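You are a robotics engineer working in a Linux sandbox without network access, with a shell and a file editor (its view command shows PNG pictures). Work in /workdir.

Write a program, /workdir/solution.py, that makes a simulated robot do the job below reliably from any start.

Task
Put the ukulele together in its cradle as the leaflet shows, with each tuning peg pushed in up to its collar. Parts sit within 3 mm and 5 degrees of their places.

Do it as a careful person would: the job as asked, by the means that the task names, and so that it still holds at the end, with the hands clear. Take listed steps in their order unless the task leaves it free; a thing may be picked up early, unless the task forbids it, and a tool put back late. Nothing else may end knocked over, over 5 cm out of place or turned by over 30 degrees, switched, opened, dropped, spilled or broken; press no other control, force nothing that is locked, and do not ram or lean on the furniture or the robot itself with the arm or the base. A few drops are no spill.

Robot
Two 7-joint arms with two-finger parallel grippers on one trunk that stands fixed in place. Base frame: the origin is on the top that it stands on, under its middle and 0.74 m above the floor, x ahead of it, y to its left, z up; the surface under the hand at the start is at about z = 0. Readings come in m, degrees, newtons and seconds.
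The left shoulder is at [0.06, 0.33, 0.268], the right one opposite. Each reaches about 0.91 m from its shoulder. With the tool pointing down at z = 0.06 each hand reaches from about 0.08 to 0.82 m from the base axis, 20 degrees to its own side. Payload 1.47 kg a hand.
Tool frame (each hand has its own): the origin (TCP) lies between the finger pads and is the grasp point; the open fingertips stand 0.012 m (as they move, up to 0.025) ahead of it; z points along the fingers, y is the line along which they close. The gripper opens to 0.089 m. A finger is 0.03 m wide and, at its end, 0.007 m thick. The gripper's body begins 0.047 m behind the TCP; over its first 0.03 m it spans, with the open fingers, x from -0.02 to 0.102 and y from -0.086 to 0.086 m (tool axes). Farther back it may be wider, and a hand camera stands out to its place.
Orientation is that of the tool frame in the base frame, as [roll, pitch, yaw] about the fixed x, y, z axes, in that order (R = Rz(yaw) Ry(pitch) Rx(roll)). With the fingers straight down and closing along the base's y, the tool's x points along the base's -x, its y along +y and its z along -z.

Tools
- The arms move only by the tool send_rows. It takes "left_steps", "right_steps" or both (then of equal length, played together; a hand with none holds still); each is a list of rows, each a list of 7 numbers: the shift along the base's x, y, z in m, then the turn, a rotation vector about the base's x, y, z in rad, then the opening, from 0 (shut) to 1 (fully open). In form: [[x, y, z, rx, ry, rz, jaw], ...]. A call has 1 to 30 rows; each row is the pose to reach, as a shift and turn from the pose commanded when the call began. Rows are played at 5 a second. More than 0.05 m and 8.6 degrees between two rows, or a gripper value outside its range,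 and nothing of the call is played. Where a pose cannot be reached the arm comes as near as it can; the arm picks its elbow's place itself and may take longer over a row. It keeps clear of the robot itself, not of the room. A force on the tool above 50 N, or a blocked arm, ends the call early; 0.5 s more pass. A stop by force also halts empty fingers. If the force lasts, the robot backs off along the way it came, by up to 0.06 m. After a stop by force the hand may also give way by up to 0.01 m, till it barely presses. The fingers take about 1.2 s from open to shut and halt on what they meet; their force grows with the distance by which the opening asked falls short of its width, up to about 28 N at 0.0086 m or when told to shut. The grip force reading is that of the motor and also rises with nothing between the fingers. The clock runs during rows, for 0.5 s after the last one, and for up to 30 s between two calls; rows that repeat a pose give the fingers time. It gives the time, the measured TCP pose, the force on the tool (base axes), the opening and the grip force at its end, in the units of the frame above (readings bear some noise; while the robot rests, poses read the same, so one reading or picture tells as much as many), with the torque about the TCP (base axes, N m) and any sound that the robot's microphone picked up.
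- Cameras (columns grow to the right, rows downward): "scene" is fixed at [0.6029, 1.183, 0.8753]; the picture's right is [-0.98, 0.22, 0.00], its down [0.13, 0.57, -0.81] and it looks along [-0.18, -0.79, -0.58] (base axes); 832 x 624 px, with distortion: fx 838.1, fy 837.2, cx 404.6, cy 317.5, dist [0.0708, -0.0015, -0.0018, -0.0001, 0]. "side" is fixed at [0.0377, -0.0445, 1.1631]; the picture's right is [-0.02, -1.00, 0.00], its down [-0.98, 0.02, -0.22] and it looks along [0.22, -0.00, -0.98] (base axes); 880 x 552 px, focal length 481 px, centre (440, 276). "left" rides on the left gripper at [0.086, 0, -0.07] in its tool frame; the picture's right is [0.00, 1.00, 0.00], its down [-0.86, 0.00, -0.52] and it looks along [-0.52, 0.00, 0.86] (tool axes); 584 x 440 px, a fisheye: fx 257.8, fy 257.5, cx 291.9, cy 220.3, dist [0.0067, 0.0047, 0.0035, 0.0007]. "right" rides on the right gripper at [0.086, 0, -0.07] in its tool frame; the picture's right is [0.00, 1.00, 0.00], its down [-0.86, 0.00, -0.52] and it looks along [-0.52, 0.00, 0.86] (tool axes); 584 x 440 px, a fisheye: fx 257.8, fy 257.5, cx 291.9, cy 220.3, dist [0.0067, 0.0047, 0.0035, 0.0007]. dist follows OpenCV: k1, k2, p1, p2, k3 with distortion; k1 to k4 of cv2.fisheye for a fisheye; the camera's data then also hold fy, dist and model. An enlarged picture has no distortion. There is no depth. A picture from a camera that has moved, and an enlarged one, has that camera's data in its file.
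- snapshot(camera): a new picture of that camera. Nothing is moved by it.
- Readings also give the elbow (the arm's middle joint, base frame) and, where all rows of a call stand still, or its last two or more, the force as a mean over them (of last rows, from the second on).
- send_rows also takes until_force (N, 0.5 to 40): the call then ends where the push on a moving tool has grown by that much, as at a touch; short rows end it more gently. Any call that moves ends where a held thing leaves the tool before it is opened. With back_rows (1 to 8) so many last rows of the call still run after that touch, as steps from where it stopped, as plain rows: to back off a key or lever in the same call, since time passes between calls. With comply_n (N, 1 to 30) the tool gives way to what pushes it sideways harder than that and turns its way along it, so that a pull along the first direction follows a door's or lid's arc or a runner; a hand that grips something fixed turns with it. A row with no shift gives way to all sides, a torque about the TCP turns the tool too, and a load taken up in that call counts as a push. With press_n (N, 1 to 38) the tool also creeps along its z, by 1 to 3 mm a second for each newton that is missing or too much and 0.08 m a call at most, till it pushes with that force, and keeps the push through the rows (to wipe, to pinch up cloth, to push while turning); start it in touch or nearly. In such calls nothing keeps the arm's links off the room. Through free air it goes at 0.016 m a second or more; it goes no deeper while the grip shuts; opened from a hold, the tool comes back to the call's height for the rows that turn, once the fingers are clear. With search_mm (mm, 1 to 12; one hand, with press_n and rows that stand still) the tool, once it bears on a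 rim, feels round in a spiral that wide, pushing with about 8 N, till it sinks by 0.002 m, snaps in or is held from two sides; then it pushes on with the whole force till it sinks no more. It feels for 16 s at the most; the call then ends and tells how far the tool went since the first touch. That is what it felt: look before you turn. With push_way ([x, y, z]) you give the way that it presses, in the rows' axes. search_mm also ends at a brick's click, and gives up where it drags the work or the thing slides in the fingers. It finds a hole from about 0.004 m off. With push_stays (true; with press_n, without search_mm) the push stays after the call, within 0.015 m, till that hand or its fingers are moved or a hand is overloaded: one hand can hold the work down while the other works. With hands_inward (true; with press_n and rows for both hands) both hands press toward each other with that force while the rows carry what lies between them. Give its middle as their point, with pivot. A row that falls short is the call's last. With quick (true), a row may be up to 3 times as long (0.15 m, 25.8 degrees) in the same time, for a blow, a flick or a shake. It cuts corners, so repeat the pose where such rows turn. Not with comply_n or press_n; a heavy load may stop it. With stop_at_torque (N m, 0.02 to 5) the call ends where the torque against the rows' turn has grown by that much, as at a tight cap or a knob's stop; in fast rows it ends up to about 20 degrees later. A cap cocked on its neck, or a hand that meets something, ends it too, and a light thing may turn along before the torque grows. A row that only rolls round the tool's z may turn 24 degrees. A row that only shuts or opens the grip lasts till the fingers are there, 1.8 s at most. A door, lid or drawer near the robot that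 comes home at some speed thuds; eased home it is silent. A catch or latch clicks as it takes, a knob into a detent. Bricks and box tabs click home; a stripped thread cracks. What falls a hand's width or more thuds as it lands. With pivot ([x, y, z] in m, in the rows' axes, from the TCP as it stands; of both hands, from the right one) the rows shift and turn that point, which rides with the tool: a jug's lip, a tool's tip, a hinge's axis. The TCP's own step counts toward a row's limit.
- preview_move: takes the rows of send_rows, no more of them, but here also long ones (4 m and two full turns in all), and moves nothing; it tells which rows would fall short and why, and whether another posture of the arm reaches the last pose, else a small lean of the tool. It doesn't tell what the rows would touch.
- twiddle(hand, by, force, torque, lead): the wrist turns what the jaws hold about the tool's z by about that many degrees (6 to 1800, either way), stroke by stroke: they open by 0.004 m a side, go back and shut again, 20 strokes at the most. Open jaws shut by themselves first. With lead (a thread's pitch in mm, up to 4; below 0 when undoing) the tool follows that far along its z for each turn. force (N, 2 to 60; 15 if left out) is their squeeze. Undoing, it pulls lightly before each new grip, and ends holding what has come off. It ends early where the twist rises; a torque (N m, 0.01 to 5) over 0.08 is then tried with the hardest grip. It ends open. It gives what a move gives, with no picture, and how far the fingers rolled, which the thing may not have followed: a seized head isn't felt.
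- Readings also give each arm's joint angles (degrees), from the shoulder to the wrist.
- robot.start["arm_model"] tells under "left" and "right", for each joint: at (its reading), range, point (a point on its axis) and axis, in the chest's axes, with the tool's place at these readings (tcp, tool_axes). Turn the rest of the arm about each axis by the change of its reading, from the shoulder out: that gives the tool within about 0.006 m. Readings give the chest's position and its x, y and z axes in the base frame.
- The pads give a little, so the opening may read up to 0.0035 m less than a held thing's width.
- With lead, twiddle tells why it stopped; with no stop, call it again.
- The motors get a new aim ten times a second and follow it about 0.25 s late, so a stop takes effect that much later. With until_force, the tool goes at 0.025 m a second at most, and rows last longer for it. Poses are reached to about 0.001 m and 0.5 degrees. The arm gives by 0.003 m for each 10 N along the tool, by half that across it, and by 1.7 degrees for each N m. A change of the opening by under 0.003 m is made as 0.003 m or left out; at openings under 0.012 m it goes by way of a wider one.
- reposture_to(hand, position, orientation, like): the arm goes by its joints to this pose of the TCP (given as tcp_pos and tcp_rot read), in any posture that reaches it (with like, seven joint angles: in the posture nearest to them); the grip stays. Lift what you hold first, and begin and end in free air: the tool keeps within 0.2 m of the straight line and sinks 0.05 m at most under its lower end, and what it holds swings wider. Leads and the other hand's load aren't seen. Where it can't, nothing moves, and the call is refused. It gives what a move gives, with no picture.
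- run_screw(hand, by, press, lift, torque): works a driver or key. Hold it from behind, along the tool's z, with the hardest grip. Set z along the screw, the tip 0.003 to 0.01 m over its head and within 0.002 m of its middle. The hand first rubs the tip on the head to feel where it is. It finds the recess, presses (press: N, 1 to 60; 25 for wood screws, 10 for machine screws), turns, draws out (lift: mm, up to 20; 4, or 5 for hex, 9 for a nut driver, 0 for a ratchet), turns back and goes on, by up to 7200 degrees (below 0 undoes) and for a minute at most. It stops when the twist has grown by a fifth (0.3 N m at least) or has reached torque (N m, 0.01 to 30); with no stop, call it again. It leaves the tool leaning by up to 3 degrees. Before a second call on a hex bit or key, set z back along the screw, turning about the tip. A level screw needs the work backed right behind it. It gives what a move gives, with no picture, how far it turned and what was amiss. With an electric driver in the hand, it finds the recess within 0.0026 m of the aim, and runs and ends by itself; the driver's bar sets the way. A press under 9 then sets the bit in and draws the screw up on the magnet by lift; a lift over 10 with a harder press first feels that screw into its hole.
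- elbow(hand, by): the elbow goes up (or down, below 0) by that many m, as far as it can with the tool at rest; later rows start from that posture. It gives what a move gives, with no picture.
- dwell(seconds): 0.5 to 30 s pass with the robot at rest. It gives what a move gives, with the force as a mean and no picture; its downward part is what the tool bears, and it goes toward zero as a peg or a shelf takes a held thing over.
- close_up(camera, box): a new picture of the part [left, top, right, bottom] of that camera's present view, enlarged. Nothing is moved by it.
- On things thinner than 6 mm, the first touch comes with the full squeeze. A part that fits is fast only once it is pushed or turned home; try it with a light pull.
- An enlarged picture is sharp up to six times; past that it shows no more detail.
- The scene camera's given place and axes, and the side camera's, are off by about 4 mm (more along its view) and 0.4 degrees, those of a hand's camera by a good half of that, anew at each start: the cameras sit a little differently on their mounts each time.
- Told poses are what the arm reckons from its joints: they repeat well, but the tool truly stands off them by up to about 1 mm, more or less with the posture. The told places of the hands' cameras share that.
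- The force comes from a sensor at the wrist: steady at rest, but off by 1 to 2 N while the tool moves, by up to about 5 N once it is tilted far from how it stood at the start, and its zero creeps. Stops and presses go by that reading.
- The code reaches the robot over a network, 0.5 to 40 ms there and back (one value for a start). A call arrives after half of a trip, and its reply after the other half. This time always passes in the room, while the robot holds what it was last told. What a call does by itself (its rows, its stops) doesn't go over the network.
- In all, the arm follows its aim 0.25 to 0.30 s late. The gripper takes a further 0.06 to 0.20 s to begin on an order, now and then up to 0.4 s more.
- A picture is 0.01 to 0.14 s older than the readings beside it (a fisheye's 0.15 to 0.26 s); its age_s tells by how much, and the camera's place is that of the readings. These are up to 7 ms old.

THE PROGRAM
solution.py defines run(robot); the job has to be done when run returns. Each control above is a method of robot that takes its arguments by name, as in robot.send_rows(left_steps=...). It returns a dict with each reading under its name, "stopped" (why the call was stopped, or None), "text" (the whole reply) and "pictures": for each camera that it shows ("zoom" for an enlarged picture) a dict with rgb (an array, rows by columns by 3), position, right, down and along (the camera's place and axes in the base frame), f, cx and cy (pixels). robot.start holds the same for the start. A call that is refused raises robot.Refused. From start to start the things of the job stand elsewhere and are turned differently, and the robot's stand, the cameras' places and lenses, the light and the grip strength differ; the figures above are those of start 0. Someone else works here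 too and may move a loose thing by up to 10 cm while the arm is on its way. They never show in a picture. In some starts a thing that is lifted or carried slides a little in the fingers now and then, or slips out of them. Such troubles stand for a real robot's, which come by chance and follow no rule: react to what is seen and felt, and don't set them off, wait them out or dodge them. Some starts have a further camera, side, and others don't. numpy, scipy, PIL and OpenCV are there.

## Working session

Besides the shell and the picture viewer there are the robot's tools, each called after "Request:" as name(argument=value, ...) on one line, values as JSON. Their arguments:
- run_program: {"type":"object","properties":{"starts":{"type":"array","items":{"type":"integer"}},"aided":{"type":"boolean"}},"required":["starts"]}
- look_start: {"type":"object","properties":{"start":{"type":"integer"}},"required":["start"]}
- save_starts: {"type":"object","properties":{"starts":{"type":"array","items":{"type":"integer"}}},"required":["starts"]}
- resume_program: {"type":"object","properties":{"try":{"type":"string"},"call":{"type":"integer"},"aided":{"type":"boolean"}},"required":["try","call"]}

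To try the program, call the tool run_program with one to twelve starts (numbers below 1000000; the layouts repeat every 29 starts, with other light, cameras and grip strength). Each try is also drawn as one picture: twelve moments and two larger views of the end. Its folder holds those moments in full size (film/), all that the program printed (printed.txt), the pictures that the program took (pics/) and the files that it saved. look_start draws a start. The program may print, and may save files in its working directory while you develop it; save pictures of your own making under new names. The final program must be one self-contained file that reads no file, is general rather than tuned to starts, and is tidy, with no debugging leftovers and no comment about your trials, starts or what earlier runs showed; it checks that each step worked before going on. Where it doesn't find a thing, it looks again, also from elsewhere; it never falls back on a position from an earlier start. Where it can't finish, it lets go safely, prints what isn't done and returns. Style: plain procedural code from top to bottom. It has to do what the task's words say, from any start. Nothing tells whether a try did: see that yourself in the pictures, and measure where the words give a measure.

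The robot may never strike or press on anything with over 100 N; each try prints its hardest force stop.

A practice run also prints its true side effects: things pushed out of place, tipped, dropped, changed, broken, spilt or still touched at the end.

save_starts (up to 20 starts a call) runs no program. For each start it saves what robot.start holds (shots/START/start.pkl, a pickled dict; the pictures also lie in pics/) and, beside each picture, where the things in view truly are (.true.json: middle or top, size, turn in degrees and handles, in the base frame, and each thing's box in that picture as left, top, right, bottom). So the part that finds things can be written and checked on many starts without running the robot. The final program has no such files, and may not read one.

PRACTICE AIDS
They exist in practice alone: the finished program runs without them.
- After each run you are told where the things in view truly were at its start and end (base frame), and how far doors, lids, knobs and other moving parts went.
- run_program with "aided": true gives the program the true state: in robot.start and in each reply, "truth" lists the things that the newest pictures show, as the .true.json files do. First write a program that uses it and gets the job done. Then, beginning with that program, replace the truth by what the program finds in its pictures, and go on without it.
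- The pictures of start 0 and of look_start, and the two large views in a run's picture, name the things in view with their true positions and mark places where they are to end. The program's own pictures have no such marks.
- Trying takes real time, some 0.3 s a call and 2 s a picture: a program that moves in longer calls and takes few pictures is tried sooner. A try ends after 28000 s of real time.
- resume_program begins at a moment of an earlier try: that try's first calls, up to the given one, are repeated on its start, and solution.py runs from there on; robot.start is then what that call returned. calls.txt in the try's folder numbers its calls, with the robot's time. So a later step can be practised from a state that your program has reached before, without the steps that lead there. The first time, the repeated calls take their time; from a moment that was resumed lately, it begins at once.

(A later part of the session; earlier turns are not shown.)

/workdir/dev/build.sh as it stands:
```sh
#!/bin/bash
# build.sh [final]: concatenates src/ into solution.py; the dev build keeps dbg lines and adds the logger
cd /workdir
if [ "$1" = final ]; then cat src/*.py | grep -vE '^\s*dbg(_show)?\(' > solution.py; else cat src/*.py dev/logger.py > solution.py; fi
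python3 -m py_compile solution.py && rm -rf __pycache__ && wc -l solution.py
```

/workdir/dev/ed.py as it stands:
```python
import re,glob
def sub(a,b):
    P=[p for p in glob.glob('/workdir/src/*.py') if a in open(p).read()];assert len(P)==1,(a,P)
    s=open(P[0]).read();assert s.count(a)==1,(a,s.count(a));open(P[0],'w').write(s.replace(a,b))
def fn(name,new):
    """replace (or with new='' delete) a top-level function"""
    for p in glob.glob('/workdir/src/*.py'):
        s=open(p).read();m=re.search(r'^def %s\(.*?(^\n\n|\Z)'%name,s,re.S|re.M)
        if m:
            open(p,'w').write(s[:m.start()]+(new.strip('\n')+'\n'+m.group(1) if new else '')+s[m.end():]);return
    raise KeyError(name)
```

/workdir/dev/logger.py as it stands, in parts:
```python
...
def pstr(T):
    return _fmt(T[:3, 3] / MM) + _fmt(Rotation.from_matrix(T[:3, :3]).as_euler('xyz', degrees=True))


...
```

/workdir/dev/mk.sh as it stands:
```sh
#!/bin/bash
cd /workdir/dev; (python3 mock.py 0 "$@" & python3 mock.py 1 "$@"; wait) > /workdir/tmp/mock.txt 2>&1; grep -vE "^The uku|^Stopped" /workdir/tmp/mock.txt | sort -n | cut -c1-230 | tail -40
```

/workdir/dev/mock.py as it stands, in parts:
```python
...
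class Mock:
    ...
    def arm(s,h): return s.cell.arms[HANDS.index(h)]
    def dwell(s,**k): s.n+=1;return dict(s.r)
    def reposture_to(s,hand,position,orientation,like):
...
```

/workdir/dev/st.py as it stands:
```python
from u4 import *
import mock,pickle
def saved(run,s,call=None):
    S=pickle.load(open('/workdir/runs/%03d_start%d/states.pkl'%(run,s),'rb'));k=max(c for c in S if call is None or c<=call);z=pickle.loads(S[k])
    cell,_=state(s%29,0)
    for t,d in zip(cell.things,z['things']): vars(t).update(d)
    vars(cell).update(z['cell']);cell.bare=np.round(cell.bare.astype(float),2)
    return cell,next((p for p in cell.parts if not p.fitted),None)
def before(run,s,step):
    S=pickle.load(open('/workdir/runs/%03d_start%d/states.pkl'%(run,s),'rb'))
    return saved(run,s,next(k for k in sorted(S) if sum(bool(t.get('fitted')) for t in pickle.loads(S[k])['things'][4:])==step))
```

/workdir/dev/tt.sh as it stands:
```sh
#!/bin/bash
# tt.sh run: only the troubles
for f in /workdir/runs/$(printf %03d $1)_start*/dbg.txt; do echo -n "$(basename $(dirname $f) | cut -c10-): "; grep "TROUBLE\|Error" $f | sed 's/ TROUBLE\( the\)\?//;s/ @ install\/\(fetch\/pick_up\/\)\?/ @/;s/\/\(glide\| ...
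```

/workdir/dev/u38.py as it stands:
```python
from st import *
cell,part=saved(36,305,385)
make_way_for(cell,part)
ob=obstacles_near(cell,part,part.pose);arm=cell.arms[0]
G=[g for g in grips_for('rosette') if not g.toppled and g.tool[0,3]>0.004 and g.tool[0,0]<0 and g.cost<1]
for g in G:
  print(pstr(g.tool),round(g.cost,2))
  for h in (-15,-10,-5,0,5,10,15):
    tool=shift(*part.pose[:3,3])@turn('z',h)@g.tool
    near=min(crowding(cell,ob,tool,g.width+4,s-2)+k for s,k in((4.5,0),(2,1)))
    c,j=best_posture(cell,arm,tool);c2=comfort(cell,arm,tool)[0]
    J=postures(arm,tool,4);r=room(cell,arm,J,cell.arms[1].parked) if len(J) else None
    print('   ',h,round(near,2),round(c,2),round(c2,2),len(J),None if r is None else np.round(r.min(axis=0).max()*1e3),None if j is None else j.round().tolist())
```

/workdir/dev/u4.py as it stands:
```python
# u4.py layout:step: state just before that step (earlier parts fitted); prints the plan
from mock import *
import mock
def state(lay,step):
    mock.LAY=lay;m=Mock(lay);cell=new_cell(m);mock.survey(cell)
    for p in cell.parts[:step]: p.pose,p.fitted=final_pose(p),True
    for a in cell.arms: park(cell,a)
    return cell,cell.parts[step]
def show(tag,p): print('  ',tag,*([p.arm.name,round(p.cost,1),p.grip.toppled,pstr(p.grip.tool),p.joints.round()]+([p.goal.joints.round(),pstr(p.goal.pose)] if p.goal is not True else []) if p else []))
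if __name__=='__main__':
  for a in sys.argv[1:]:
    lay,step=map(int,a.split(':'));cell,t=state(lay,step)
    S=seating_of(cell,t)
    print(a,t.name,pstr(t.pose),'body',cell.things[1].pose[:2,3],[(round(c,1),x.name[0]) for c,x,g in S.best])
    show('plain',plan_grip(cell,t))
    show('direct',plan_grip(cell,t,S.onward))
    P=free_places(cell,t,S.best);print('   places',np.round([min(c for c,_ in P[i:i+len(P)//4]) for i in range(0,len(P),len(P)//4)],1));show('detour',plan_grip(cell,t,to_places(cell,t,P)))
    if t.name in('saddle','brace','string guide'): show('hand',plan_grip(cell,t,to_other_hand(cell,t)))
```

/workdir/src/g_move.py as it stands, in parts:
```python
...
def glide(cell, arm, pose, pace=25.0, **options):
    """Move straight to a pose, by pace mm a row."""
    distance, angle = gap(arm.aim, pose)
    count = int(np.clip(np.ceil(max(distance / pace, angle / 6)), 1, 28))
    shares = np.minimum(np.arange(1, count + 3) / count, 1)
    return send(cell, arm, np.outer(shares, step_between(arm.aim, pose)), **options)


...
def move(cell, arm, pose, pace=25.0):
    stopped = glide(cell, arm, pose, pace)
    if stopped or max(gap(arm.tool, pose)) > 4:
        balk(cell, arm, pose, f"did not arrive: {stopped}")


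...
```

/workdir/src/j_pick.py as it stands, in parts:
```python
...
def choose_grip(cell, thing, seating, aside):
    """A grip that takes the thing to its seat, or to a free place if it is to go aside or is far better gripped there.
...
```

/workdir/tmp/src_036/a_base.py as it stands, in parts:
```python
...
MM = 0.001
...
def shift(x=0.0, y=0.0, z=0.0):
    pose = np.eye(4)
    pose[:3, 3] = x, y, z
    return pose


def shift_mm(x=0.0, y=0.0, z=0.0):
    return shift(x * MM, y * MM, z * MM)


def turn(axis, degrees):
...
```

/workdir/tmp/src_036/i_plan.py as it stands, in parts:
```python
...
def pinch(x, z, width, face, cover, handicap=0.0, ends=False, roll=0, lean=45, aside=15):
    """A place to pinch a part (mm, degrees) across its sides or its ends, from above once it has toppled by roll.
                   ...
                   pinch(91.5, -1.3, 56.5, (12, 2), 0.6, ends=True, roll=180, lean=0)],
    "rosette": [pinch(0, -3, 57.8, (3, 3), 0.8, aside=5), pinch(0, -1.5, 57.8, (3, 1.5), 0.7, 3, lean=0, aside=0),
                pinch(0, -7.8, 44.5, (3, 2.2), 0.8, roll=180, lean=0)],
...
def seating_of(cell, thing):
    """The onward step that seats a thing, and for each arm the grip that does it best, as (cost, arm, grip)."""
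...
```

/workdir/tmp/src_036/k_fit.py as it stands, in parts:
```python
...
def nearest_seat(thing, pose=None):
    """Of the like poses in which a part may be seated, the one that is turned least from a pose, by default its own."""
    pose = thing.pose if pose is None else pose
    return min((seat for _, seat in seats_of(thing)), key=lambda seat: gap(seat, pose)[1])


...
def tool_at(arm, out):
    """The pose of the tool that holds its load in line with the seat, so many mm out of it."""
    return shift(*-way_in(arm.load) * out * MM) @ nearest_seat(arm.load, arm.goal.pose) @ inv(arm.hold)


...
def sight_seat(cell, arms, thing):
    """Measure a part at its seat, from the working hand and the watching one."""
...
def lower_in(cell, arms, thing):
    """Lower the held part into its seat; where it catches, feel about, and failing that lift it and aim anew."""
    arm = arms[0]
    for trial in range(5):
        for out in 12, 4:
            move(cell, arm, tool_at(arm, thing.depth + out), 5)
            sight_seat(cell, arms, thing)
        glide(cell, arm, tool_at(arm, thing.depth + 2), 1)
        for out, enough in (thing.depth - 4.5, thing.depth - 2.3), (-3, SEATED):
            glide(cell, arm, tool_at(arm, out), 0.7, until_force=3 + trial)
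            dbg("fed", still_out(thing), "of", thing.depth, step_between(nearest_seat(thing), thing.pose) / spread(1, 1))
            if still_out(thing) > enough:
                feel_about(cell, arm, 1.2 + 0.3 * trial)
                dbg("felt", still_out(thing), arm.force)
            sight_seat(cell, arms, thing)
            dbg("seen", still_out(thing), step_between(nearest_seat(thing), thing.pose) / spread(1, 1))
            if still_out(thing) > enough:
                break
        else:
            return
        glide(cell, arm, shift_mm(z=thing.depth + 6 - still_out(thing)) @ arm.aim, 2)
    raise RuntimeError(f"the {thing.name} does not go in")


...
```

```bash
cd /workdir/dev; cat > e1.py <<'E'
from ed import *
sub('''    """Lower the held part into its seat; where it catches, feel about, and failing that lift it and aim anew."""
    arm = arms[0]
    for trial in range(5):
        for out in 12, 4:
            move(cell, arm, tool_at(arm, thing.depth + out), 5)
            sight_seat(cell, arms, thing)
        glide(cell, arm, tool_at(arm, thing.depth + 2), 1)
''','''    """Lower the held part into its seat; where it catches, feel about, and failing that lift it and aim anew.

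    The neck stays a little off the body till its heel has passed the rim.
    """
    arm, off = arms[0], shift(*nearest_seat(thing)[:3, 0] * 0.7 * MM * (thing.name == "neck"))
    for trial in range(5):
        for out in 12, 4:
            move(cell, arm, off @ tool_at(arm, thing.depth + out), 5)
            sight_seat(cell, arms, thing)
        glide(cell, arm, off @ tool_at(arm, thing.depth + 2), 1)
''')
E
python3 e1.py; ./build.sh; sed -i 's/g.tool\[0,0\]<0 and g.cost<1/g.tool[0,0]>0 and g.tool[0,2]<0 and g.tool[0,2]>-0.6 and g.cost<1/' u38.py; python3 u38.py | cut -c1-200 | head -48
```

```text
2586 solution.py
[8.57, -0.0, 11.84][180.0, 30.0, -0.0] 0.0
    -15 inf inf inf 0 None None
    -10 inf inf inf 0 None None
    -5 inf 0.69 inf 9 26.0 [69.0, 71.0, 5.0, 42.0, 22.0, 81.0, 60.0]
    0 inf 0.72 1.13 15 25.0 [66.0, 66.0, 11.0, 51.0, 19.0, 74.0, 64.0]
    5 inf 0.73 1.13 16 25.0 [69.0, 62.0, 4.0, 58.0, 27.0, 70.0, 64.0]
    10 inf 0.75 1.15 17 25.0 [66.0, 59.0, 8.0, 64.0, 26.0, 64.0, 68.0]
    15 inf 0.9 1.3 20 23.0 [70.0, 56.0, 1.0, 69.0, 33.0, 61.0, 68.0]
[4.55, -0.0, 13.96][180.0, 15.0, -0.0] 0.0
    -15 inf inf inf 16 -3.0 [50.0, 81.0, 70.0, 51.0, -55.0, 83.0, 80.0]
    -10 inf inf inf 17 -3.0 [46.0, 86.0, 81.0, 54.0, -66.0, 86.0, 88.0]
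    -5 inf inf inf 17 -3.0 [45.0, 81.0, 72.0, 57.0, -57.0, 79.0, 92.0]
    0 inf inf inf 17 -3.0 [42.0, 87.0, 83.0, 60.0, -69.0, 83.0, 100.0]
    5 inf inf inf 16 -3.0 [41.0, 81.0, 74.0, 63.0, -60.0, 76.0, 104.0]
    10 inf inf inf 18 -3.0 [39.0, 88.0, 85.0, 65.0, -72.0, 80.0, 112.0]
    15 inf inf inf 17 -3.0 [38.0, 82.0, 76.0, 68.0, -63.0, 73.0, 116.0]
[9.08, -0.0, 12.73][180.0, 30.0, -0.0] 0.15
    -15 inf inf inf 0 None None
    -10 inf inf inf 0 None None
    -5 inf 0.66 inf 9 26.0 [69.0, 71.0, 5.0, 41.0, 22.0, 81.0, 60.0]
    0 inf 0.69 1.1 15 26.0 [66.0, 66.0, 11.0, 51.0, 19.0, 74.0, 64.0]
    5 inf 0.7 1.11 16 26.0 [69.0, 62.0, 4.0, 58.0, 27.0, 70.0, 64.0]
    10 inf 0.72 1.12 17 26.0 [66.0, 59.0, 8.0, 64.0, 26.0, 64.0, 68.0]
    15 inf 0.9 1.3 20 23.0 [70.0, 56.0, 1.0, 69.0, 33.0, 62.0, 68.0]
[4.78, -0.0, 14.85][180.0, 15.0, -0.0] 0.2
    -15 inf inf inf 17 -3.0 [50.0, 81.0, 70.0, 51.0, -55.0, 83.0, 80.0]
    -10 inf inf inf 18 -3.0 [46.0, 86.0, 81.0, 54.0, -66.0, 86.0, 88.0]
    -5 inf inf inf 17 -3.0 [45.0, 81.0, 72.0, 57.0, -57.0, 79.0, 92.0]
    0 inf inf inf 17 -3.0 [42.0, 87.0, 83.0, 60.0, -69.0, 83.0, 100.0]
    5 inf inf inf 16 -3.0 [41.0, 81.0, 74.0, 63.0, -60.0, 76.0, 104.0]
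    10 inf inf inf 18 -3.0 [39.0, 88.0, 85.0, 65.0, -72.0, 80.0, 112.0]
    15 inf inf inf 17 -3.0 [38.0, 82.0, 76.0, 68.0, -63.0, 73.0, 116.0]
[4.24, -0.0, 14.34][180.0, 30.0, -0.0] 0.25
    -15 0.55 inf inf 0 None None
    -10 inf inf inf 0 None None
    -5 inf 0.95 inf 13 21.0 [69.0, 70.0, 5.0, 43.0, 23.0, 81.0, 60.0]
    0 inf 0.98 1.39 15 21.0 [66.0, 65.0, 10.0, 52.0, 20.0, 74.0, 64.0]
    5 inf 1.0 1.4 18 21.0 [70.0, 62.0, 3.0, 59.0, 28.0, 70.0, 64.0]
    10 1.05 1.01 1.42 17 21.0 [67.0, 59.0, 7.0, 65.0, 26.0, 64.0, 68.0]
    15 0.56 1.03 1.49 20 21.0 [51.0, 61.0, 34.0, 71.0, 1.0, 56.0, 84.0]
[12.9, -0.0, 9.34][180.0, 30.0, -0.0] 0.25
    -15 inf inf inf 0 None None
    -10 inf inf inf 0 None None
    -5 inf 0.48 inf 5 30.0 [69.0, 72.0, 5.0, 39.0, 22.0, 82.0, 60.0]
    0 inf 0.51 0.92 15 30.0 [65.0, 67.0, 11.0, 50.0, 18.0, 74.0, 64.0]
    5 inf 0.52 0.93 16 30.0 [68.0, 63.0, 4.0, 57.0, 27.0, 70.0, 64.0]
    10 inf 0.61 1.01 17 28.0 [66.0, 60.0, 9.0, 64.0, 25.0, 64.0, 68.0]
    15 inf 0.97 1.37 21 22.0 [70.0, 57.0, 2.0, 69.0, 33.0, 61.0, 68.0]
```

```bash
cd /workdir/dev; cat > u38.py <<'E'
from st import *
import time
cell,part=saved(36,305,385)
seating=seating_of(cell,part);P=part.pose
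for dx,yaw in (0,0),(-1.5,0),(-1.5,7),(0,14),(-3,3),(-6,10),(1,18):
    part.pose=shift_mm(dx)@P@turn('z',yaw);t=time.time()
    p=choose_grip(cell,part,seating,False)
    print(dx,yaw,p and (p.arm.name,p.goal.seated,round(float(p.cost),2),pstr(p.tool),p.joints.round().tolist()),round(time.time()-t,1))
E
python3 u38.py; python3 - <<'E'
from ed import *
sub('pinch(0, -3, 57.8, (3, 3), 0.8, aside=5)','pinch(0, -3, 57.8, (3, 3), 0.8, aside=10)')
E
./build.sh; python3 u38.py
```

```text
0 0 ('left', False, 12.33, '[172.12, -329.1, 26.55][-179.95, 29.93, 22.42]', [51.0, 57.0, 32.0, 77.0, 5.0, 49.0, 88.0]) 2.9
-1.5 0 ('right', False, 16.72, '[171.09, -332.94, 27.43][-179.91, 29.98, -22.56]', [102.0, 81.0, -91.0, 168.0, 66.0, 103.0, -44.0]) 2.3
-1.5 7 ('right', False, 15.35, '[171.3, -332.33, 27.43][-179.91, 29.97, -15.56]', [106.0, 73.0, -93.0, 168.0, 63.0, 95.0, -44.0]) 2.8
0 14 ('left', False, 10.94, '[172.84, -329.65, 27.43][-179.94, 29.94, 13.93]', [71.0, 56.0, 1.0, 68.0, 33.0, 62.0, 68.0]) 2.6
-3 3 ('right', False, 16.63, '[169.69, -332.68, 27.43][-179.91, 29.98, -19.56]', [104.0, 77.0, -92.0, 168.0, 65.0, 100.0, -44.0]) 2.4
-6 10 ('left', False, 11.6, '[166.91, -330.01, 27.43][-179.93, 29.94, 9.93]', [68.0, 58.0, 6.0, 65.0, 27.0, 64.0, 68.0]) 2.4
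1 18 ('left', False, 9.53, '[178.31, -331.68, 24.88][-179.93, 14.96, -4.59]', [75.0, 60.0, -0.0, 59.0, 15.0, 67.0, 64.0]) 3.6
2586 solution.py
0 0 ('left', True, 9.57, '[168.66, -330.92, 29.93][-179.92, 29.95, -0.07]', [67.0, 65.0, 10.0, 53.0, 21.0, 74.0, 64.0]) 3.9
-1.5 0 ('left', True, 9.36, '[167.16, -330.92, 29.93][-179.92, 29.95, -0.07]', [67.0, 64.0, 9.0, 53.0, 21.0, 74.0, 64.0]) 2.8
-1.5 7 ('left', True, 9.42, '[167.15, -330.8, 29.93][-179.93, 29.95, 6.93]', [66.0, 60.0, 10.0, 62.0, 23.0, 67.0, 68.0]) 3.0
0 14 ('left', True, 9.67, '[168.63, -330.69, 29.93][-179.94, 29.94, 13.93]', [72.0, 56.0, 0.0, 68.0, 34.0, 63.0, 68.0]) 3.3
-3 3 ('left', True, 9.48, '[165.66, -330.87, 29.93][-179.92, 29.95, 2.93]', [69.0, 62.0, 5.0, 57.0, 26.0, 71.0, 64.0]) 3.0
-6 10 ('left', True, 11.31, '[162.65, -330.76, 29.93][-179.93, 29.94, 9.93]', [69.0, 58.0, 6.0, 66.0, 28.0, 64.0, 68.0]) 3.0
1 18 ('left', True, 10.18, '[169.62, -330.63, 29.93][-179.94, 29.94, 17.92]', [53.0, 58.0, 30.0, 73.0, 6.0, 54.0, 84.0]) 3.9
```

```bash
cd /workdir/dev; python3 resume.py 36 305 398 1
```

```text
2586 solution.py
resume call 398 state 380
```

Request:
resume_program(try="runs/036_start305", call=398)

```text
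start 305: the program ran to its end; ended at 1032 s after 176 calls; force stops 0; side effects: none; picture: runs/039_start305/film.png
truly, at the start (base frame, m): spruce brace middle [0.203, -0.204, 0.008], turned 90.0 degrees; ukulele neck middle [0.475, -0.097, 0.03], turned -90.0 degrees; spruce soundboard middle [0.34, 0.499, 0.019], turned 173.0 degrees; rosette ring middle [0.168, -0.331, 0.006], turned -94.0 degrees; ukulele bridge middle [0.156, 0.089, 0.005], turned 158.0 degrees; fretboard middle [0.482, 0.205, 0.017], turned -91.0 degrees; white saddle middle [0.383, -0.06, 0.008], turned -168.0 degrees; black string guide middle [0.343, -0.123, 0.008], turned 113.0 degrees; tuning peg middle [0.314, -0.332, 0.02], turned -90.0 degrees; tuning peg middle [0.394, -0.332, 0.02], turned -90.0 degrees; tuning peg middle [0.314, -0.388, 0.02], turned -90.0 degrees; tuning peg middle [0.385, -0.366, 0.011], turned -89.0 degrees; ukulele body middle [0.32, 0.18, 0.034], turned -90.0 degrees; leaflet middle [0.637, 0.071, 0.133], turned -91.0 degrees
truly, at the end (base frame, m): ukulele neck middle [0.321, -0.077, 0.044], turned -90.0 degrees; spruce soundboard middle [0.32, 0.181, 0.062], turned -90.0 degrees; rosette ring middle [0.321, 0.135, 0.061], turned 108.0 degrees; ukulele bridge middle [0.156, 0.089, 0.005], turned 158.0 degrees; fretboard middle [0.482, 0.205, 0.017], turned -91.0 degrees; white saddle middle [0.383, -0.06, 0.008], turned -168.0 degrees; black string guide middle [0.159, -0.121, 0.008], turned -150.0 degrees; tuning peg middle [0.314, -0.332, 0.02], turned -90.0 degrees; tuning peg middle [0.394, -0.332, 0.02], turned -90.0 degrees; tuning peg middle [0.314, -0.388, 0.02], turned -90.0 degrees; tuning peg middle [0.385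, -0.366, 0.011], turned -89.0 degrees
The ukulele is assembled.
```

```bash
cd /workdir/dev; ./build.sh; grep -vE "sight|resting" ../runs/039_start305/dbg.txt | cut -c1-200 | tail -32
```

```text
2586 solution.py
[36] plan rosette left True 9.18 1.25 57.8 66.8 [-0.93 0.0 18.62][180.0 30.0 180.0] [68.0 64.0 8.0 55.0 23.0 73.0 64.0]
[38] SAYS every row is in reach
[42] grasped 57.6 57.8 [-0.1 -0.3 -1.4]
[44] SAYS every row is in reach
[48] grasped 56.8 57.8 [-0.1 -0.5 -1.3]
[50] held 0.87 [-0.59 0.75 -0.37 0.35 10.62 0.1]
[50] TROUBLE the rosette does not sit in the fingers as it should @ act/install/install/fetch/pick_up/grasp
[52] SAYS stopped in row 26 (left hand): touch
[59] plan rosette right True 11.49 1.21 57.8 66.8 [6.45 -0.0 17.59][180.0 45.0 -0.0] [-13.0 -13.0 2.0 170.0 7.0 58.0 -4.0]
[67] locate rosette 0.95 [167.36 -331.0 11.82][0.03 0.08 -171.38] moved [2.96 10.45]
[67] plan rosette left detour 10.11 1.4 57.8 66.8 [-14.68 0.0 13.15][180.0 15.0 180.0] [63.0 51.0 17.0 81.0 1.0 46.0 104.0]
[80] locate rosette 0.81 [168.21 -331.53 11.95][0.05 0.08 -170.85] moved [1.01 0.52]
[80] plan rosette left detour 9.47 0.45 57.8 66.8 [-9.61 0.0 13.56][180.0 15.0 180.0] [72.0 63.0 8.0 53.0 6.0 71.0 60.0]
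[89] locate rosette 0.6 [167.41 -331.7 11.89][-0.01 0.0 -170.13] moved [0.82 0.73]
[89] plan rosette left detour 10.11 1.4 57.8 66.8 [14.68 -0.0 13.15][180.0 15.0 -0.0] [65.0 50.0 15.0 81.0 4.0 46.0 104.0]
[98] locate rosette 0.83 [168.06 -331.52 11.62][0.03 0.0 -170.54] moved [0.73 0.41]
[98] plan rosette left detour 9.53 0.45 57.8 66.8 [-9.61 0.0 13.56][180.0 15.0 180.0] [72.0 63.0 7.0 53.0 7.0 71.0 60.0]
[107] locate rosette 0.85 [167.97 -331.42 11.37][0.0 -0.0 -170.41] moved [0.29 0.14]
[107] plan rosette left detour 9.28 0.85 57.8 66.8 [-9.85 0.0 14.44][180.0 15.0 180.0] [72.0 63.0 7.0 53.0 7.0 71.0 60.0]
[109] SAYS every row is in reach
[113] grasped 56.8 57.8 [0.0 -0.3 -0.6]
[115] held 0.89 [-0.7 0.55 0.74 1.01 11.23 -0.33]
[122] SAYS stopped in row 25 (left hand): touch
[124] plan rosette left True 5.75 0.0 57.8 66.8 [0.0 0.0 15.24][180.0 0.0 180.0] [-5.0 9.0 -2.0 149.0 -5.0 10.0 140.0]
[135] locate rosette 0.88 [482.5 379.62 11.19][-0.06 -0.03 -172.58] moved [5.53 11.29]
[135] plan rosette left True 4.79 0.0 57.8 66.8 [0.0 0.0 15.24][180.0 0.0 180.0] [-7.0 14.0 0.0 138.0 -0.0 28.0 136.0]
[137] SAYS every row is in reach
[141] grasped 56.8 57.8 [-0.1 -0.3 2.6]
[143] held 0.9 [-0.84 -0.19 0.43 0.13 0.14 0.0]
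[167] centred 7 [-0.05 -0.1 5.57 -0.11 0.06 -0.02]
[171] RESULT rosette -0.43 [-0.29 0.24 -0.48 0.03 0.17 -0.21]
[176] real 349.0 cpu 95.43 MB 549
```

```bash
cd /workdir/dev; sed -i "s/^    def dwell(s,\*\*k): s.n+=1;return dict(s.r)/&\n    def preview_move(s,**k): return dict(text='every row is in reach')/" mock.py; timeout 400 ./mk.sh 15 10 2 4; cd ..; rm -rf tmp/src_040; cp -r src tmp/src_040; dev/build.sh; tail -3 solution.py | cut -c1-100
```

```text
2 104s 787 bra:r4 ros:r*d4 sad:r*d6 nec:l2 sou:l5 ros:r1 bri:l4 sad:r4 str:r5 fre:r3 peg:l2 peg:l*d4 peg:l4 /r7 peg:r9 peg:r*d11 peg:r4
4 83s 726 bra:r3 ros:l*d5 nec:l2 sou:l3 ros:l2 bri:r4 sad:l9 str:l4 fre:r3 peg:l2 peg:r9 /l9 peg:r6 peg:r9 /l5
10 95s 728 bra:l7 nec:r3 sou:l4 ros:r1 bri:l4 sad:l6 str:r4 fre:l4 peg:l4 peg:l3 peg:l4 peg:l*d5 peg:r4
15 92s 789 bra:l4 str:l*d5 nec:l2 sou:l3 <the left arm did not arrive: mock: falls short @ pick_up/inspect/move/balk> ros:l*d9 ros:l3 bri:r3 sad:r4 str:l4 fre:r3 peg:l2 peg:l*d4 peg:l4 /r7 peg:r9 peg:r*d6 peg:r4
2586 solution.py
    finally:
        dbg('real', _time.time() - t0, 'cpu', _time.process_time() - c0, 'MB', __import__('resource'
        _pk.dump(_LOG, open('log.pkl', 'wb')); _pk.dump(_SHOW, open('show.pkl', 'wb')); _pk.dump(_ST
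```

Request:
run_program(starts=[334,321,323,310,315,316,329,324])

```text
start 334: the program ran to its end; ended at 2285 s after 1542 calls; force stops 0; side effects: none; picture: runs/040_start334/film.png
truly, at the start (base frame, m): spruce brace middle [0.203, -0.204, 0.008], turned 90.0 degrees; ukulele neck middle [0.475, -0.097, 0.03], turned -90.0 degrees; spruce soundboard middle [0.34, 0.499, 0.019], turned 173.0 degrees; rosette ring middle [0.168, -0.33, 0.006], turned -94.0 degrees; ukulele bridge middle [0.156, 0.089, 0.005], turned 158.0 degrees; fretboard middle [0.482, 0.205, 0.017], turned -91.0 degrees; white saddle middle [0.383, -0.059, 0.008], turned -168.0 degrees; black string guide middle [0.343, -0.123, 0.008], turned 113.0 degrees; tuning peg middle [0.314, -0.332, 0.02], turned -90.0 degrees; tuning peg middle [0.394, -0.332, 0.02], turned -90.0 degrees; tuning peg middle [0.314, -0.388, 0.02], turned -90.0 degrees; tuning peg middle [0.385, -0.366, 0.011], turned -89.0 degrees; leaflet middle [0.637, 0.071, 0.133], turned -91.0 degrees; ukulele body middle [0.32, 0.18, 0.034], turned -90.0 degrees
truly, at the end (base frame, m): spruce brace middle [0.32, 0.202, 0.052], turned 89.0 degrees; ukulele neck middle [0.317, -0.075, 0.044], turned -91.0 degrees; spruce soundboard middle [0.32, 0.182, 0.062], turned -91.0 degrees; rosette ring middle [0.32, 0.137, 0.061], turned -94.0 degrees; ukulele bridge middle [0.321, 0.234, 0.068], turned 89.0 degrees; fretboard middle [0.318, -0.01, 0.066], turned -91.0 degrees; white saddle middle [0.32, 0.234, 0.074], turned -91.0 degrees; black string guide middle [0.318, -0.115, 0.065], turned -90.0 degrees; tuning peg middle [0.288, -0.155, 0.048], turned -91.0 degrees; tuning peg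 middle [0.287, -0.2, 0.048], turned -91.0 degrees; tuning peg middle [0.345, -0.156, 0.048], turned 89.0 degrees; tuning peg middle [0.345, -0.201, 0.048], turned 90.0 degrees
The ukulele is assembled.

start 321: the program ran to its end; ended at 2169 s after 1343 calls; force stops 0; side effects: none; picture: runs/040_start321/film.png
truly, at the start (base frame, m): spruce brace middle [0.138, 0.059, 0.008], turned -173.0 degrees; ukulele neck middle [0.475, -0.097, 0.03], turned -90.0 degrees; spruce soundboard middle [0.369, 0.477, 0.022], turned 123.0 degrees; rosette ring middle [0.344, -0.238, 0.006], turned 64.0 degrees; ukulele bridge middle [0.176, -0.231, 0.005], turned -136.0 degrees; fretboard middle [0.48, 0.209, 0.017], turned -90.0 degrees; white saddle middle [0.346, -0.022, 0.016], turned 89.0 degrees; black string guide middle [0.153, 0.177, 0.008], turned 1.0 degrees; tuning peg middle [0.314, -0.332, 0.02], turned -90.0 degrees; tuning peg middle [0.394, -0.332, 0.02], turned -90.0 degrees; tuning peg middle [0.314, -0.388, 0.02], turned -90.0 degrees; tuning peg middle [0.386, -0.374, 0.015], turned -89.0 degrees; ukulele body middle [0.32, 0.18, 0.034], turned -90.0 degrees; leaflet middle [0.66, -0.032, 0.133], turned -89.0 degrees
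truly, at the end (base frame, m): spruce brace middle [0.32, 0.202, 0.052], turned 90.0 degrees; ukulele neck middle [0.321, -0.076, 0.044], turned -90.0 degrees; spruce soundboard middle [0.321, 0.182, 0.062], turned -90.0 degrees; rosette ring middle [0.321, 0.137, 0.061], turned 19.0 degrees; ukulele bridge middle [0.32, 0.234, 0.068], turned -90.0 degrees; fretboard middle [0.321, -0.009, 0.066], turned -90.0 degrees; white saddle middle [0.321, 0.234, 0.074], turned 90.0 degrees; black string guide middle [0.322, -0.115, 0.065], turned 90.0 degrees; tuning peg middle [0.293, -0.155, 0.048], turned -90.0 degrees; tuning peg middle [0.293, -0.201, 0.048], turned -90.0 degrees; tuning peg middle [0.35, -0.155, 0.048], turned 90.0 degrees; tuning peg middle [0.351, -0.2, 0.048], turned 90.0 degrees
The ukulele is assembled.

start 323: the program ran to its end; ended at 2124 s after 1347 calls; force stops 0; side effects: none; picture: runs/040_start323/film.png
truly, at the start (base frame, m): spruce brace middle [0.33, -0.467, 0.008], turned 104.0 degrees; ukulele neck middle [0.475, -0.097, 0.03], turned -90.0 degrees; spruce soundboard middle [0.406, 0.456, 0.022], turned -12.0 degrees; rosette ring middle [0.26, -0.173, 0.006], turned -168.0 degrees; ukulele bridge middle [0.133, 0.093, 0.005], turned 141.0 degrees; fretboard middle [0.48, 0.209, 0.017], turned -90.0 degrees; white saddle middle [0.06, -0.216, 0.008], turned -144.0 degrees; black string guide middle [0.124, -0.112, 0.008], turned -35.0 degrees; tuning peg middle [0.314, -0.332, 0.02], turned -90.0 degrees; tuning peg middle [0.394, -0.332, 0.02], turned -90.0 degrees; tuning peg middle [0.314, -0.388, 0.02], turned -90.0 degrees; tuning peg middle [0.394, -0.388, 0.02], turned -90.0 degrees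; leaflet middle [0.635, 0.081, 0.133], turned -87.0 degrees; ukulele body middle [0.32, 0.18, 0.034], turned -90.0 degrees
truly, at the end (base frame, m): spruce brace middle [0.32, 0.202, 0.052], turned 89.0 degrees; ukulele neck middle [0.318, -0.075, 0.044], turned -90.0 degrees; spruce soundboard middle [0.32, 0.182, 0.062], turned -90.0 degrees; rosette ring middle [0.32, 0.137, 0.061], turned 87.0 degrees; ukulele bridge middle [0.32, 0.234, 0.068], turned 90.0 degrees; fretboard middle [0.318, -0.009, 0.066], turned -90.0 degrees; white saddle middle [0.32, 0.234, 0.074], turned 90.0 degrees; black string guide middle [0.319, -0.115, 0.065], turned -90.0 degrees; tuning peg middle [0.289, -0.155, 0.048], turned -90.0 degrees; tuning peg middle [0.288, -0.2, 0.048], turned -90.0 degrees; tuning peg middle [0.346, -0.2, 0.048], turned 90.0 degrees; tuning peg middle [0.346, -0.155, 0.048], turned 90.0 degrees
The ukulele is assembled.

start 310: the program ran to its end; ended at 2286 s after 1490 calls; force stops 0; side effects: none; picture: runs/040_start310/film.png
truly, at the start (base frame, m): spruce brace middle [0.295, -0.19, 0.008], turned 71.0 degrees; ukulele neck middle [0.245, -0.036, 0.019], turned 175.0 degrees; spruce soundboard middle [0.37, 0.416, 0.022], turned 28.0 degrees; rosette ring middle [0.49, -0.372, 0.006], turned 100.0 degrees; ukulele bridge middle [0.451, -0.042, 0.005], turned -124.0 degrees; fretboard middle [0.43, 0.159, 0.017], turned -90.0 degrees; white saddle middle [0.3, -0.293, 0.008], turned -3.0 degrees; black string guide middle [0.011, -0.088, 0.008], turned 118.0 degrees; tuning peg middle [0.264, -0.382, 0.02], turned -90.0 degrees; tuning peg middle [0.347, -0.402, 0.011], turned -90.0 degrees; tuning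 peg middle [0.264, -0.438, 0.02], turned -90.0 degrees; tuning peg middle [0.344, -0.438, 0.02], turned -90.0 degrees; leaflet middle [0.613, -0.002, 0.133], turned -90.0 degrees; ukulele body middle [0.27, 0.13, 0.034], turned -90.0 degrees
truly, at the end (base frame, m): spruce brace middle [0.27, 0.151, 0.052], turned -89.0 degrees; ukulele neck middle [0.272, -0.126, 0.044], turned -90.0 degrees; spruce soundboard middle [0.27, 0.132, 0.062], turned -89.0 degrees; rosette ring middle [0.271, 0.087, 0.061], turned 174.0 degrees; ukulele bridge middle [0.27, 0.184, 0.068], turned 91.0 degrees; fretboard middle [0.271, -0.06, 0.066], turned -90.0 degrees; white saddle middle [0.27, 0.184, 0.074], turned -89.0 degrees; black string guide middle [0.272, -0.165, 0.065], turned -90.0 degrees; tuning peg middle [0.301, -0.205, 0.048], turned 91.0 degrees; tuning peg middle [0.301, -0.251, 0.048], turned 90.0 degrees; tuning peg middle [0.243, -0.251, 0.048], turned -90.0 degrees; tuning peg middle [0.243, -0.206, 0.048], turned -89.0 degrees
The ukulele is assembled.

start 315: the program ran to its end; ended at 2237 s after 1498 calls; force stops 0; side effects: none; picture: runs/040_start315/film.png
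truly, at the start (base frame, m): spruce brace middle [0.414, -0.528, 0.008], turned -134.0 degrees; ukulele neck middle [0.425, -0.147, 0.03], turned -90.0 degrees; spruce soundboard middle [0.346, 0.427, 0.02], turned -18.0 degrees; rosette ring middle [0.533, -0.333, 0.006], turned 13.0 degrees; ukulele bridge middle [0.24, -0.228, 0.005], turned 45.0 degrees; fretboard middle [0.428, 0.155, 0.017], turned -92.0 degrees; white saddle middle [0.358, -0.092, 0.008], turned -151.0 degrees; black string guide middle [0.359, -0.164, 0.008], turned -148.0 degrees; tuning peg middle [0.264, -0.382, 0.02], turned -90.0 degrees; tuning peg middle [0.341, -0.382, 0.02], turned -91.0 degrees; tuning peg middle [0.264, -0.438, 0.02], turned -90.0 degrees; tuning peg middle [0.34, -0.422, 0.011], turned -93.0 degrees; leaflet middle [0.571, 0.009, 0.133], turned -90.0 degrees; ukulele body middle [0.27, 0.13, 0.034], turned -90.0 degrees
truly, at the end (base frame, m): spruce brace middle [0.27, 0.151, 0.052], turned 90.0 degrees; ukulele neck middle [0.269, -0.127, 0.044], turned -90.0 degrees; spruce soundboard middle [0.27, 0.131, 0.062], turned -90.0 degrees; rosette ring middle [0.269, 0.086, 0.061], turned -26.0 degrees; ukulele bridge middle [0.27, 0.183, 0.068], turned 90.0 degrees; fretboard middle [0.269, -0.061, 0.066], turned -90.0 degrees; white saddle middle [0.27, 0.183, 0.074], turned -90.0 degrees; black string guide middle [0.269, -0.166, 0.065], turned 90.0 degrees; tuning peg middle [0.297, -0.206, 0.048], turned 91.0 degrees; tuning peg middle [0.24, -0.207, 0.048], turned -89.0 degrees; tuning peg middle [0.24, -0.251, 0.048], turned -90.0 degrees; tuning peg middle [0.297, -0.252, 0.048], turned 90.0 degrees
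The ukulele is assembled.

start 316: the program ran to its end; ended at 2122 s after 1373 calls; force stops 0; side effects: none; picture: runs/040_start316/film.png
truly, at the start (base frame, m): spruce brace middle [0.179, -0.479, 0.008], turned -82.0 degrees; ukulele neck middle [0.499, -0.216, 0.028], turned -93.0 degrees; spruce soundboard middle [0.354, 0.428, 0.021], turned -103.0 degrees; rosette ring middle [0.176, -0.327, 0.006], turned -51.0 degrees; ukulele bridge middle [0.166, -0.207, 0.005], turned 35.0 degrees; fretboard middle [0.477, 0.157, 0.017], turned -88.0 degrees; white saddle middle [0.348, -0.217, 0.008], turned 69.0 degrees; black string guide middle [0.4, -0.115, 0.008], turned -152.0 degrees; tuning peg middle [0.314, -0.382, 0.02], turned -90.0 degrees; tuning peg middle [0.389, -0.394, 0.015], turned -90.0 degrees; tuning peg middle [0.313, -0.423, 0.014], turned -92.0 degrees; tuning peg middle [0.394, -0.438, 0.02], turned -90.0 degrees; leaflet middle [0.66, -0.036, 0.133], turned -89.0 degrees; ukulele body middle [0.32, 0.13, 0.034], turned -90.0 degrees
truly, at the end (base frame, m): spruce brace middle [0.32, 0.152, 0.052], turned 89.0 degrees; ukulele neck middle [0.318, -0.126, 0.044], turned -90.0 degrees; spruce soundboard middle [0.319, 0.131, 0.062], turned -91.0 degrees; rosette ring middle [0.319, 0.086, 0.061], turned -95.0 degrees; ukulele bridge middle [0.32, 0.184, 0.068], turned 89.0 degrees; fretboard middle [0.318, -0.06, 0.066], turned -90.0 degrees; white saddle middle [0.32, 0.184, 0.074], turned 89.0 degrees; black string guide middle [0.319, -0.165, 0.065], turned 90.0 degrees; tuning peg middle [0.289, -0.251, 0.048], turned -90.0 degrees; tuning peg middle [0.347, -0.251, 0.048], turned 90.0 degrees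; tuning peg middle [0.347, -0.206, 0.048], turned 90.0 degrees; tuning peg middle [0.289, -0.206, 0.048], turned -90.0 degrees
The ukulele is assembled.

start 329: the program ran to its end; ended at 944 s after 517 calls; force stops 0; side effects: uk neck is still touched; picture: runs/040_start329/film.png
truly, at the start (base frame, m): spruce brace middle [0.171, -0.418, 0.008], turned 156.0 degrees; ukulele neck middle [0.383, 0.059, 0.021], turned 178.0 degrees; spruce soundboard middle [0.284, 0.544, 0.02], turned 144.0 degrees; rosette ring middle [0.568, -0.309, 0.006], turned 136.0 degrees; ukulele bridge middle [0.113, -0.167, 0.005], turned -146.0 degrees; fretboard middle [0.48, 0.259, 0.017], turned -90.0 degrees; white saddle middle [0.263, -0.128, 0.008], turned -131.0 degrees; black string guide middle [0.179, 0.215, 0.008], turned -124.0 degrees; tuning peg middle [0.322, -0.295, 0.011], turned -82.0 degrees; tuning peg middle [0.394, -0.282, 0.02], turned -90.0 degrees; tuning peg middle [0.314, -0.338, 0.02], turned -90.0 degrees; tuning peg middle [0.394, -0.338, 0.02], turned -90.0 degrees; leaflet middle [0.653, 0.075, 0.133], turned -90.0 degrees; ukulele body middle [0.32, 0.23, 0.034], turned -90.0 degrees
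truly, at the end (base frame, m): spruce brace middle [0.321, 0.25, 0.052], turned 90.0 degrees; ukulele neck middle [0.376, 0.038, 0.165], turned 2.0 degrees; spruce soundboard middle [0.284, 0.544, 0.02], turned 144.0 degrees; rosette ring middle [0.585, -0.297, 0.006], turned 147.0 degrees; ukulele bridge middle [0.113, -0.167, 0.005], turned -146.0 degrees; fretboard middle [0.48, 0.259, 0.017], turned -90.0 degrees; white saddle middle [0.161, 0.039, 0.008], turned 0.0 degrees; black string guide middle [0.179, 0.215, 0.008], turned -124.0 degrees; tuning peg middle [0.322, -0.295, 0.011], turned -82.0 degrees; tuning peg middle [0.394, -0.282, 0.02], turned -90.0 degrees; tuning peg middle [0.314, -0.338, 0.02], turned -90.0 degrees; tuning peg middle [0.394, -0.338, 0.02], turned -90.0 degrees; leaflet middle [0.655, 0.075, 0.133], turned -89.0 degrees; ukulele body middle [0.321, 0.23, 0.034], turned -90.0 degrees
Stopped, because the left arm cannot reach. Not fitted: neck, soundboard, rosette, bridge, saddle, string guide, fretboard, peg, peg, peg, peg.
The arms could not be parked, because the left arm cannot reach.

start 324: the program ran to its end; ended at 3101 s after 1995 calls; force stops 0; side effects: none; picture: runs/040_start324/film.png
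truly, at the start (base frame, m): spruce brace middle [0.173, -0.293, 0.008], turned -6.0 degrees; ukulele neck middle [0.479, -0.209, 0.025], turned -90.0 degrees; spruce soundboard middle [0.405, 0.465, 0.022], turned 160.0 degrees; rosette ring middle [0.302, -0.219, 0.006], turned 175.0 degrees; ukulele bridge middle [0.464, 0.034, 0.005], turned -69.0 degrees; fretboard middle [0.48, 0.209, 0.017], turned -90.0 degrees; white saddle middle [0.113, 0.107, 0.008], turned -42.0 degrees; black string guide middle [0.143, 0.051, 0.008], turned -64.0 degrees; tuning peg middle [0.314, -0.332, 0.02], turned -90.0 degrees; tuning peg middle [0.394, -0.332, 0.02], turned -90.0 degrees; tuning peg middle [0.322, -0.388, 0.02], turned -94.0 degrees; tuning peg middle [0.394, -0.388, 0.02], turned -90.0 degrees; ukulele body middle [0.32, 0.18, 0.034], turned -90.0 degrees; leaflet middle [0.646, -0.024, 0.133], turned -88.0 degrees
truly, at the end (base frame, m): spruce brace middle [0.319, 0.201, 0.052], turned -90.0 degrees; ukulele neck middle [0.319, -0.076, 0.044], turned -90.0 degrees; spruce soundboard middle [0.319, 0.182, 0.062], turned -90.0 degrees; rosette ring middle [0.319, 0.137, 0.061], turned 108.0 degrees; ukulele bridge middle [0.319, 0.234, 0.068], turned -90.0 degrees; fretboard middle [0.319, -0.01, 0.066], turned -90.0 degrees; white saddle middle [0.319, 0.234, 0.074], turned -90.0 degrees; black string guide middle [0.319, -0.115, 0.065], turned -90.0 degrees; tuning peg middle [0.29, -0.156, 0.048], turned -90.0 degrees; tuning peg middle [0.348, -0.155, 0.048], turned 90.0 degrees; tuning peg middle [0.348, -0.201, 0.048], turned 90.0 degrees; tuning peg middle [0.29, -0.201, 0.048], turned -90.0 degrees
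The ukulele is assembled.
```

```bash
cd /workdir/dev; ./tt.sh 40; wc -l ../src/*.py
```

```text
310: [253] brace is not home @install;2x[513] fingers met something beside the bridge @install/fetch/pick_up/grasp/close_on/shut_on;[634] left arm has no clear way @install/fetch/pick_up/inspect/step_aside/travel/fly/route;[1260] peg slipped out of the fingers @install/bring_to_seat/step_aside/travel/fly/swing;
315: [1189] fingers met something beside the peg @install/fetch/pick_up/grasp/close_on/shut_on;[1201] peg is not where it was seen @install/fetch/pick_up/inspect/locate;
316: [189] brace is not where it was seen @install/fetch/pick_up/inspect/locate;[265] saddle slipped out of the fingers @ put_aside/pick_up/grasp/move;
321: [873] left arm has no clear way @install/start_peg/stand_against/travel/fly/route;[947] right arm has no clear way @install/start_peg/stand_against/travel/fly/route;
323: [163] fingers met something beside the brace @install/fetch/pick_up/grasp/close_on/shut_on;[175] brace is not where it was seen @install/fetch/pick_up/inspect/locate;
324: [199] rosette is not where it was seen @ put_aside/pick_up/inspect/locate;3x[566] fingers missed the fretboard @install/fetch/pick_up/grasp/close_on/shut_on;[626] right arm did not arrive: None @install/fetch/pick_up/grasp/close_on/shut_on/move;[638] fretboard is not where it was seen @install/fetch/pick_up/inspect/locate;3x[799] fretboard is nowhere to be seen @install/find_again;[1297] fingers missed the fretboard @install/fetch/pick_up/grasp/close_on/shut_on;
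329: [269] saddle slipped out of the fingers @ put_aside/set_down/travel/fly/swing;[304] fingers missed the saddle @ put_aside/pick_up/grasp/close_on/shut_on;[371] neck slipped out of the fingers @install/fetch/pick_up/grasp/move;[407] neck slipped out of the fingers @install/bring_to_seat/step_aside/travel/fly/swing;[512] left arm cannot pass the neck on @install/fetch/pick_up/hand_over;10x[512] left arm cannot reach @ stand_clear/set_down/travel;
334: [369] rosette cannot be made out at its seat @install/bring_to_seat/sight_seat;
   106 ../src/a_base.py
    81 ../src/b_shape.py
   137 ../src/c_parts.py
    62 ../src/c_parts2.py
   185 ../src/d_fit.py
   166 ../src/d_look.py
    67 ../src/e_arm.py
   138 ../src/f_room.py
   222 ../src/g_move.py
   180 ../src/h_survey.py
   270 ../src/i_plan.py
   329 ../src/j_pick.py
   374 ../src/k_fit.py
   194 ../src/m_run.py
  2511 total
```

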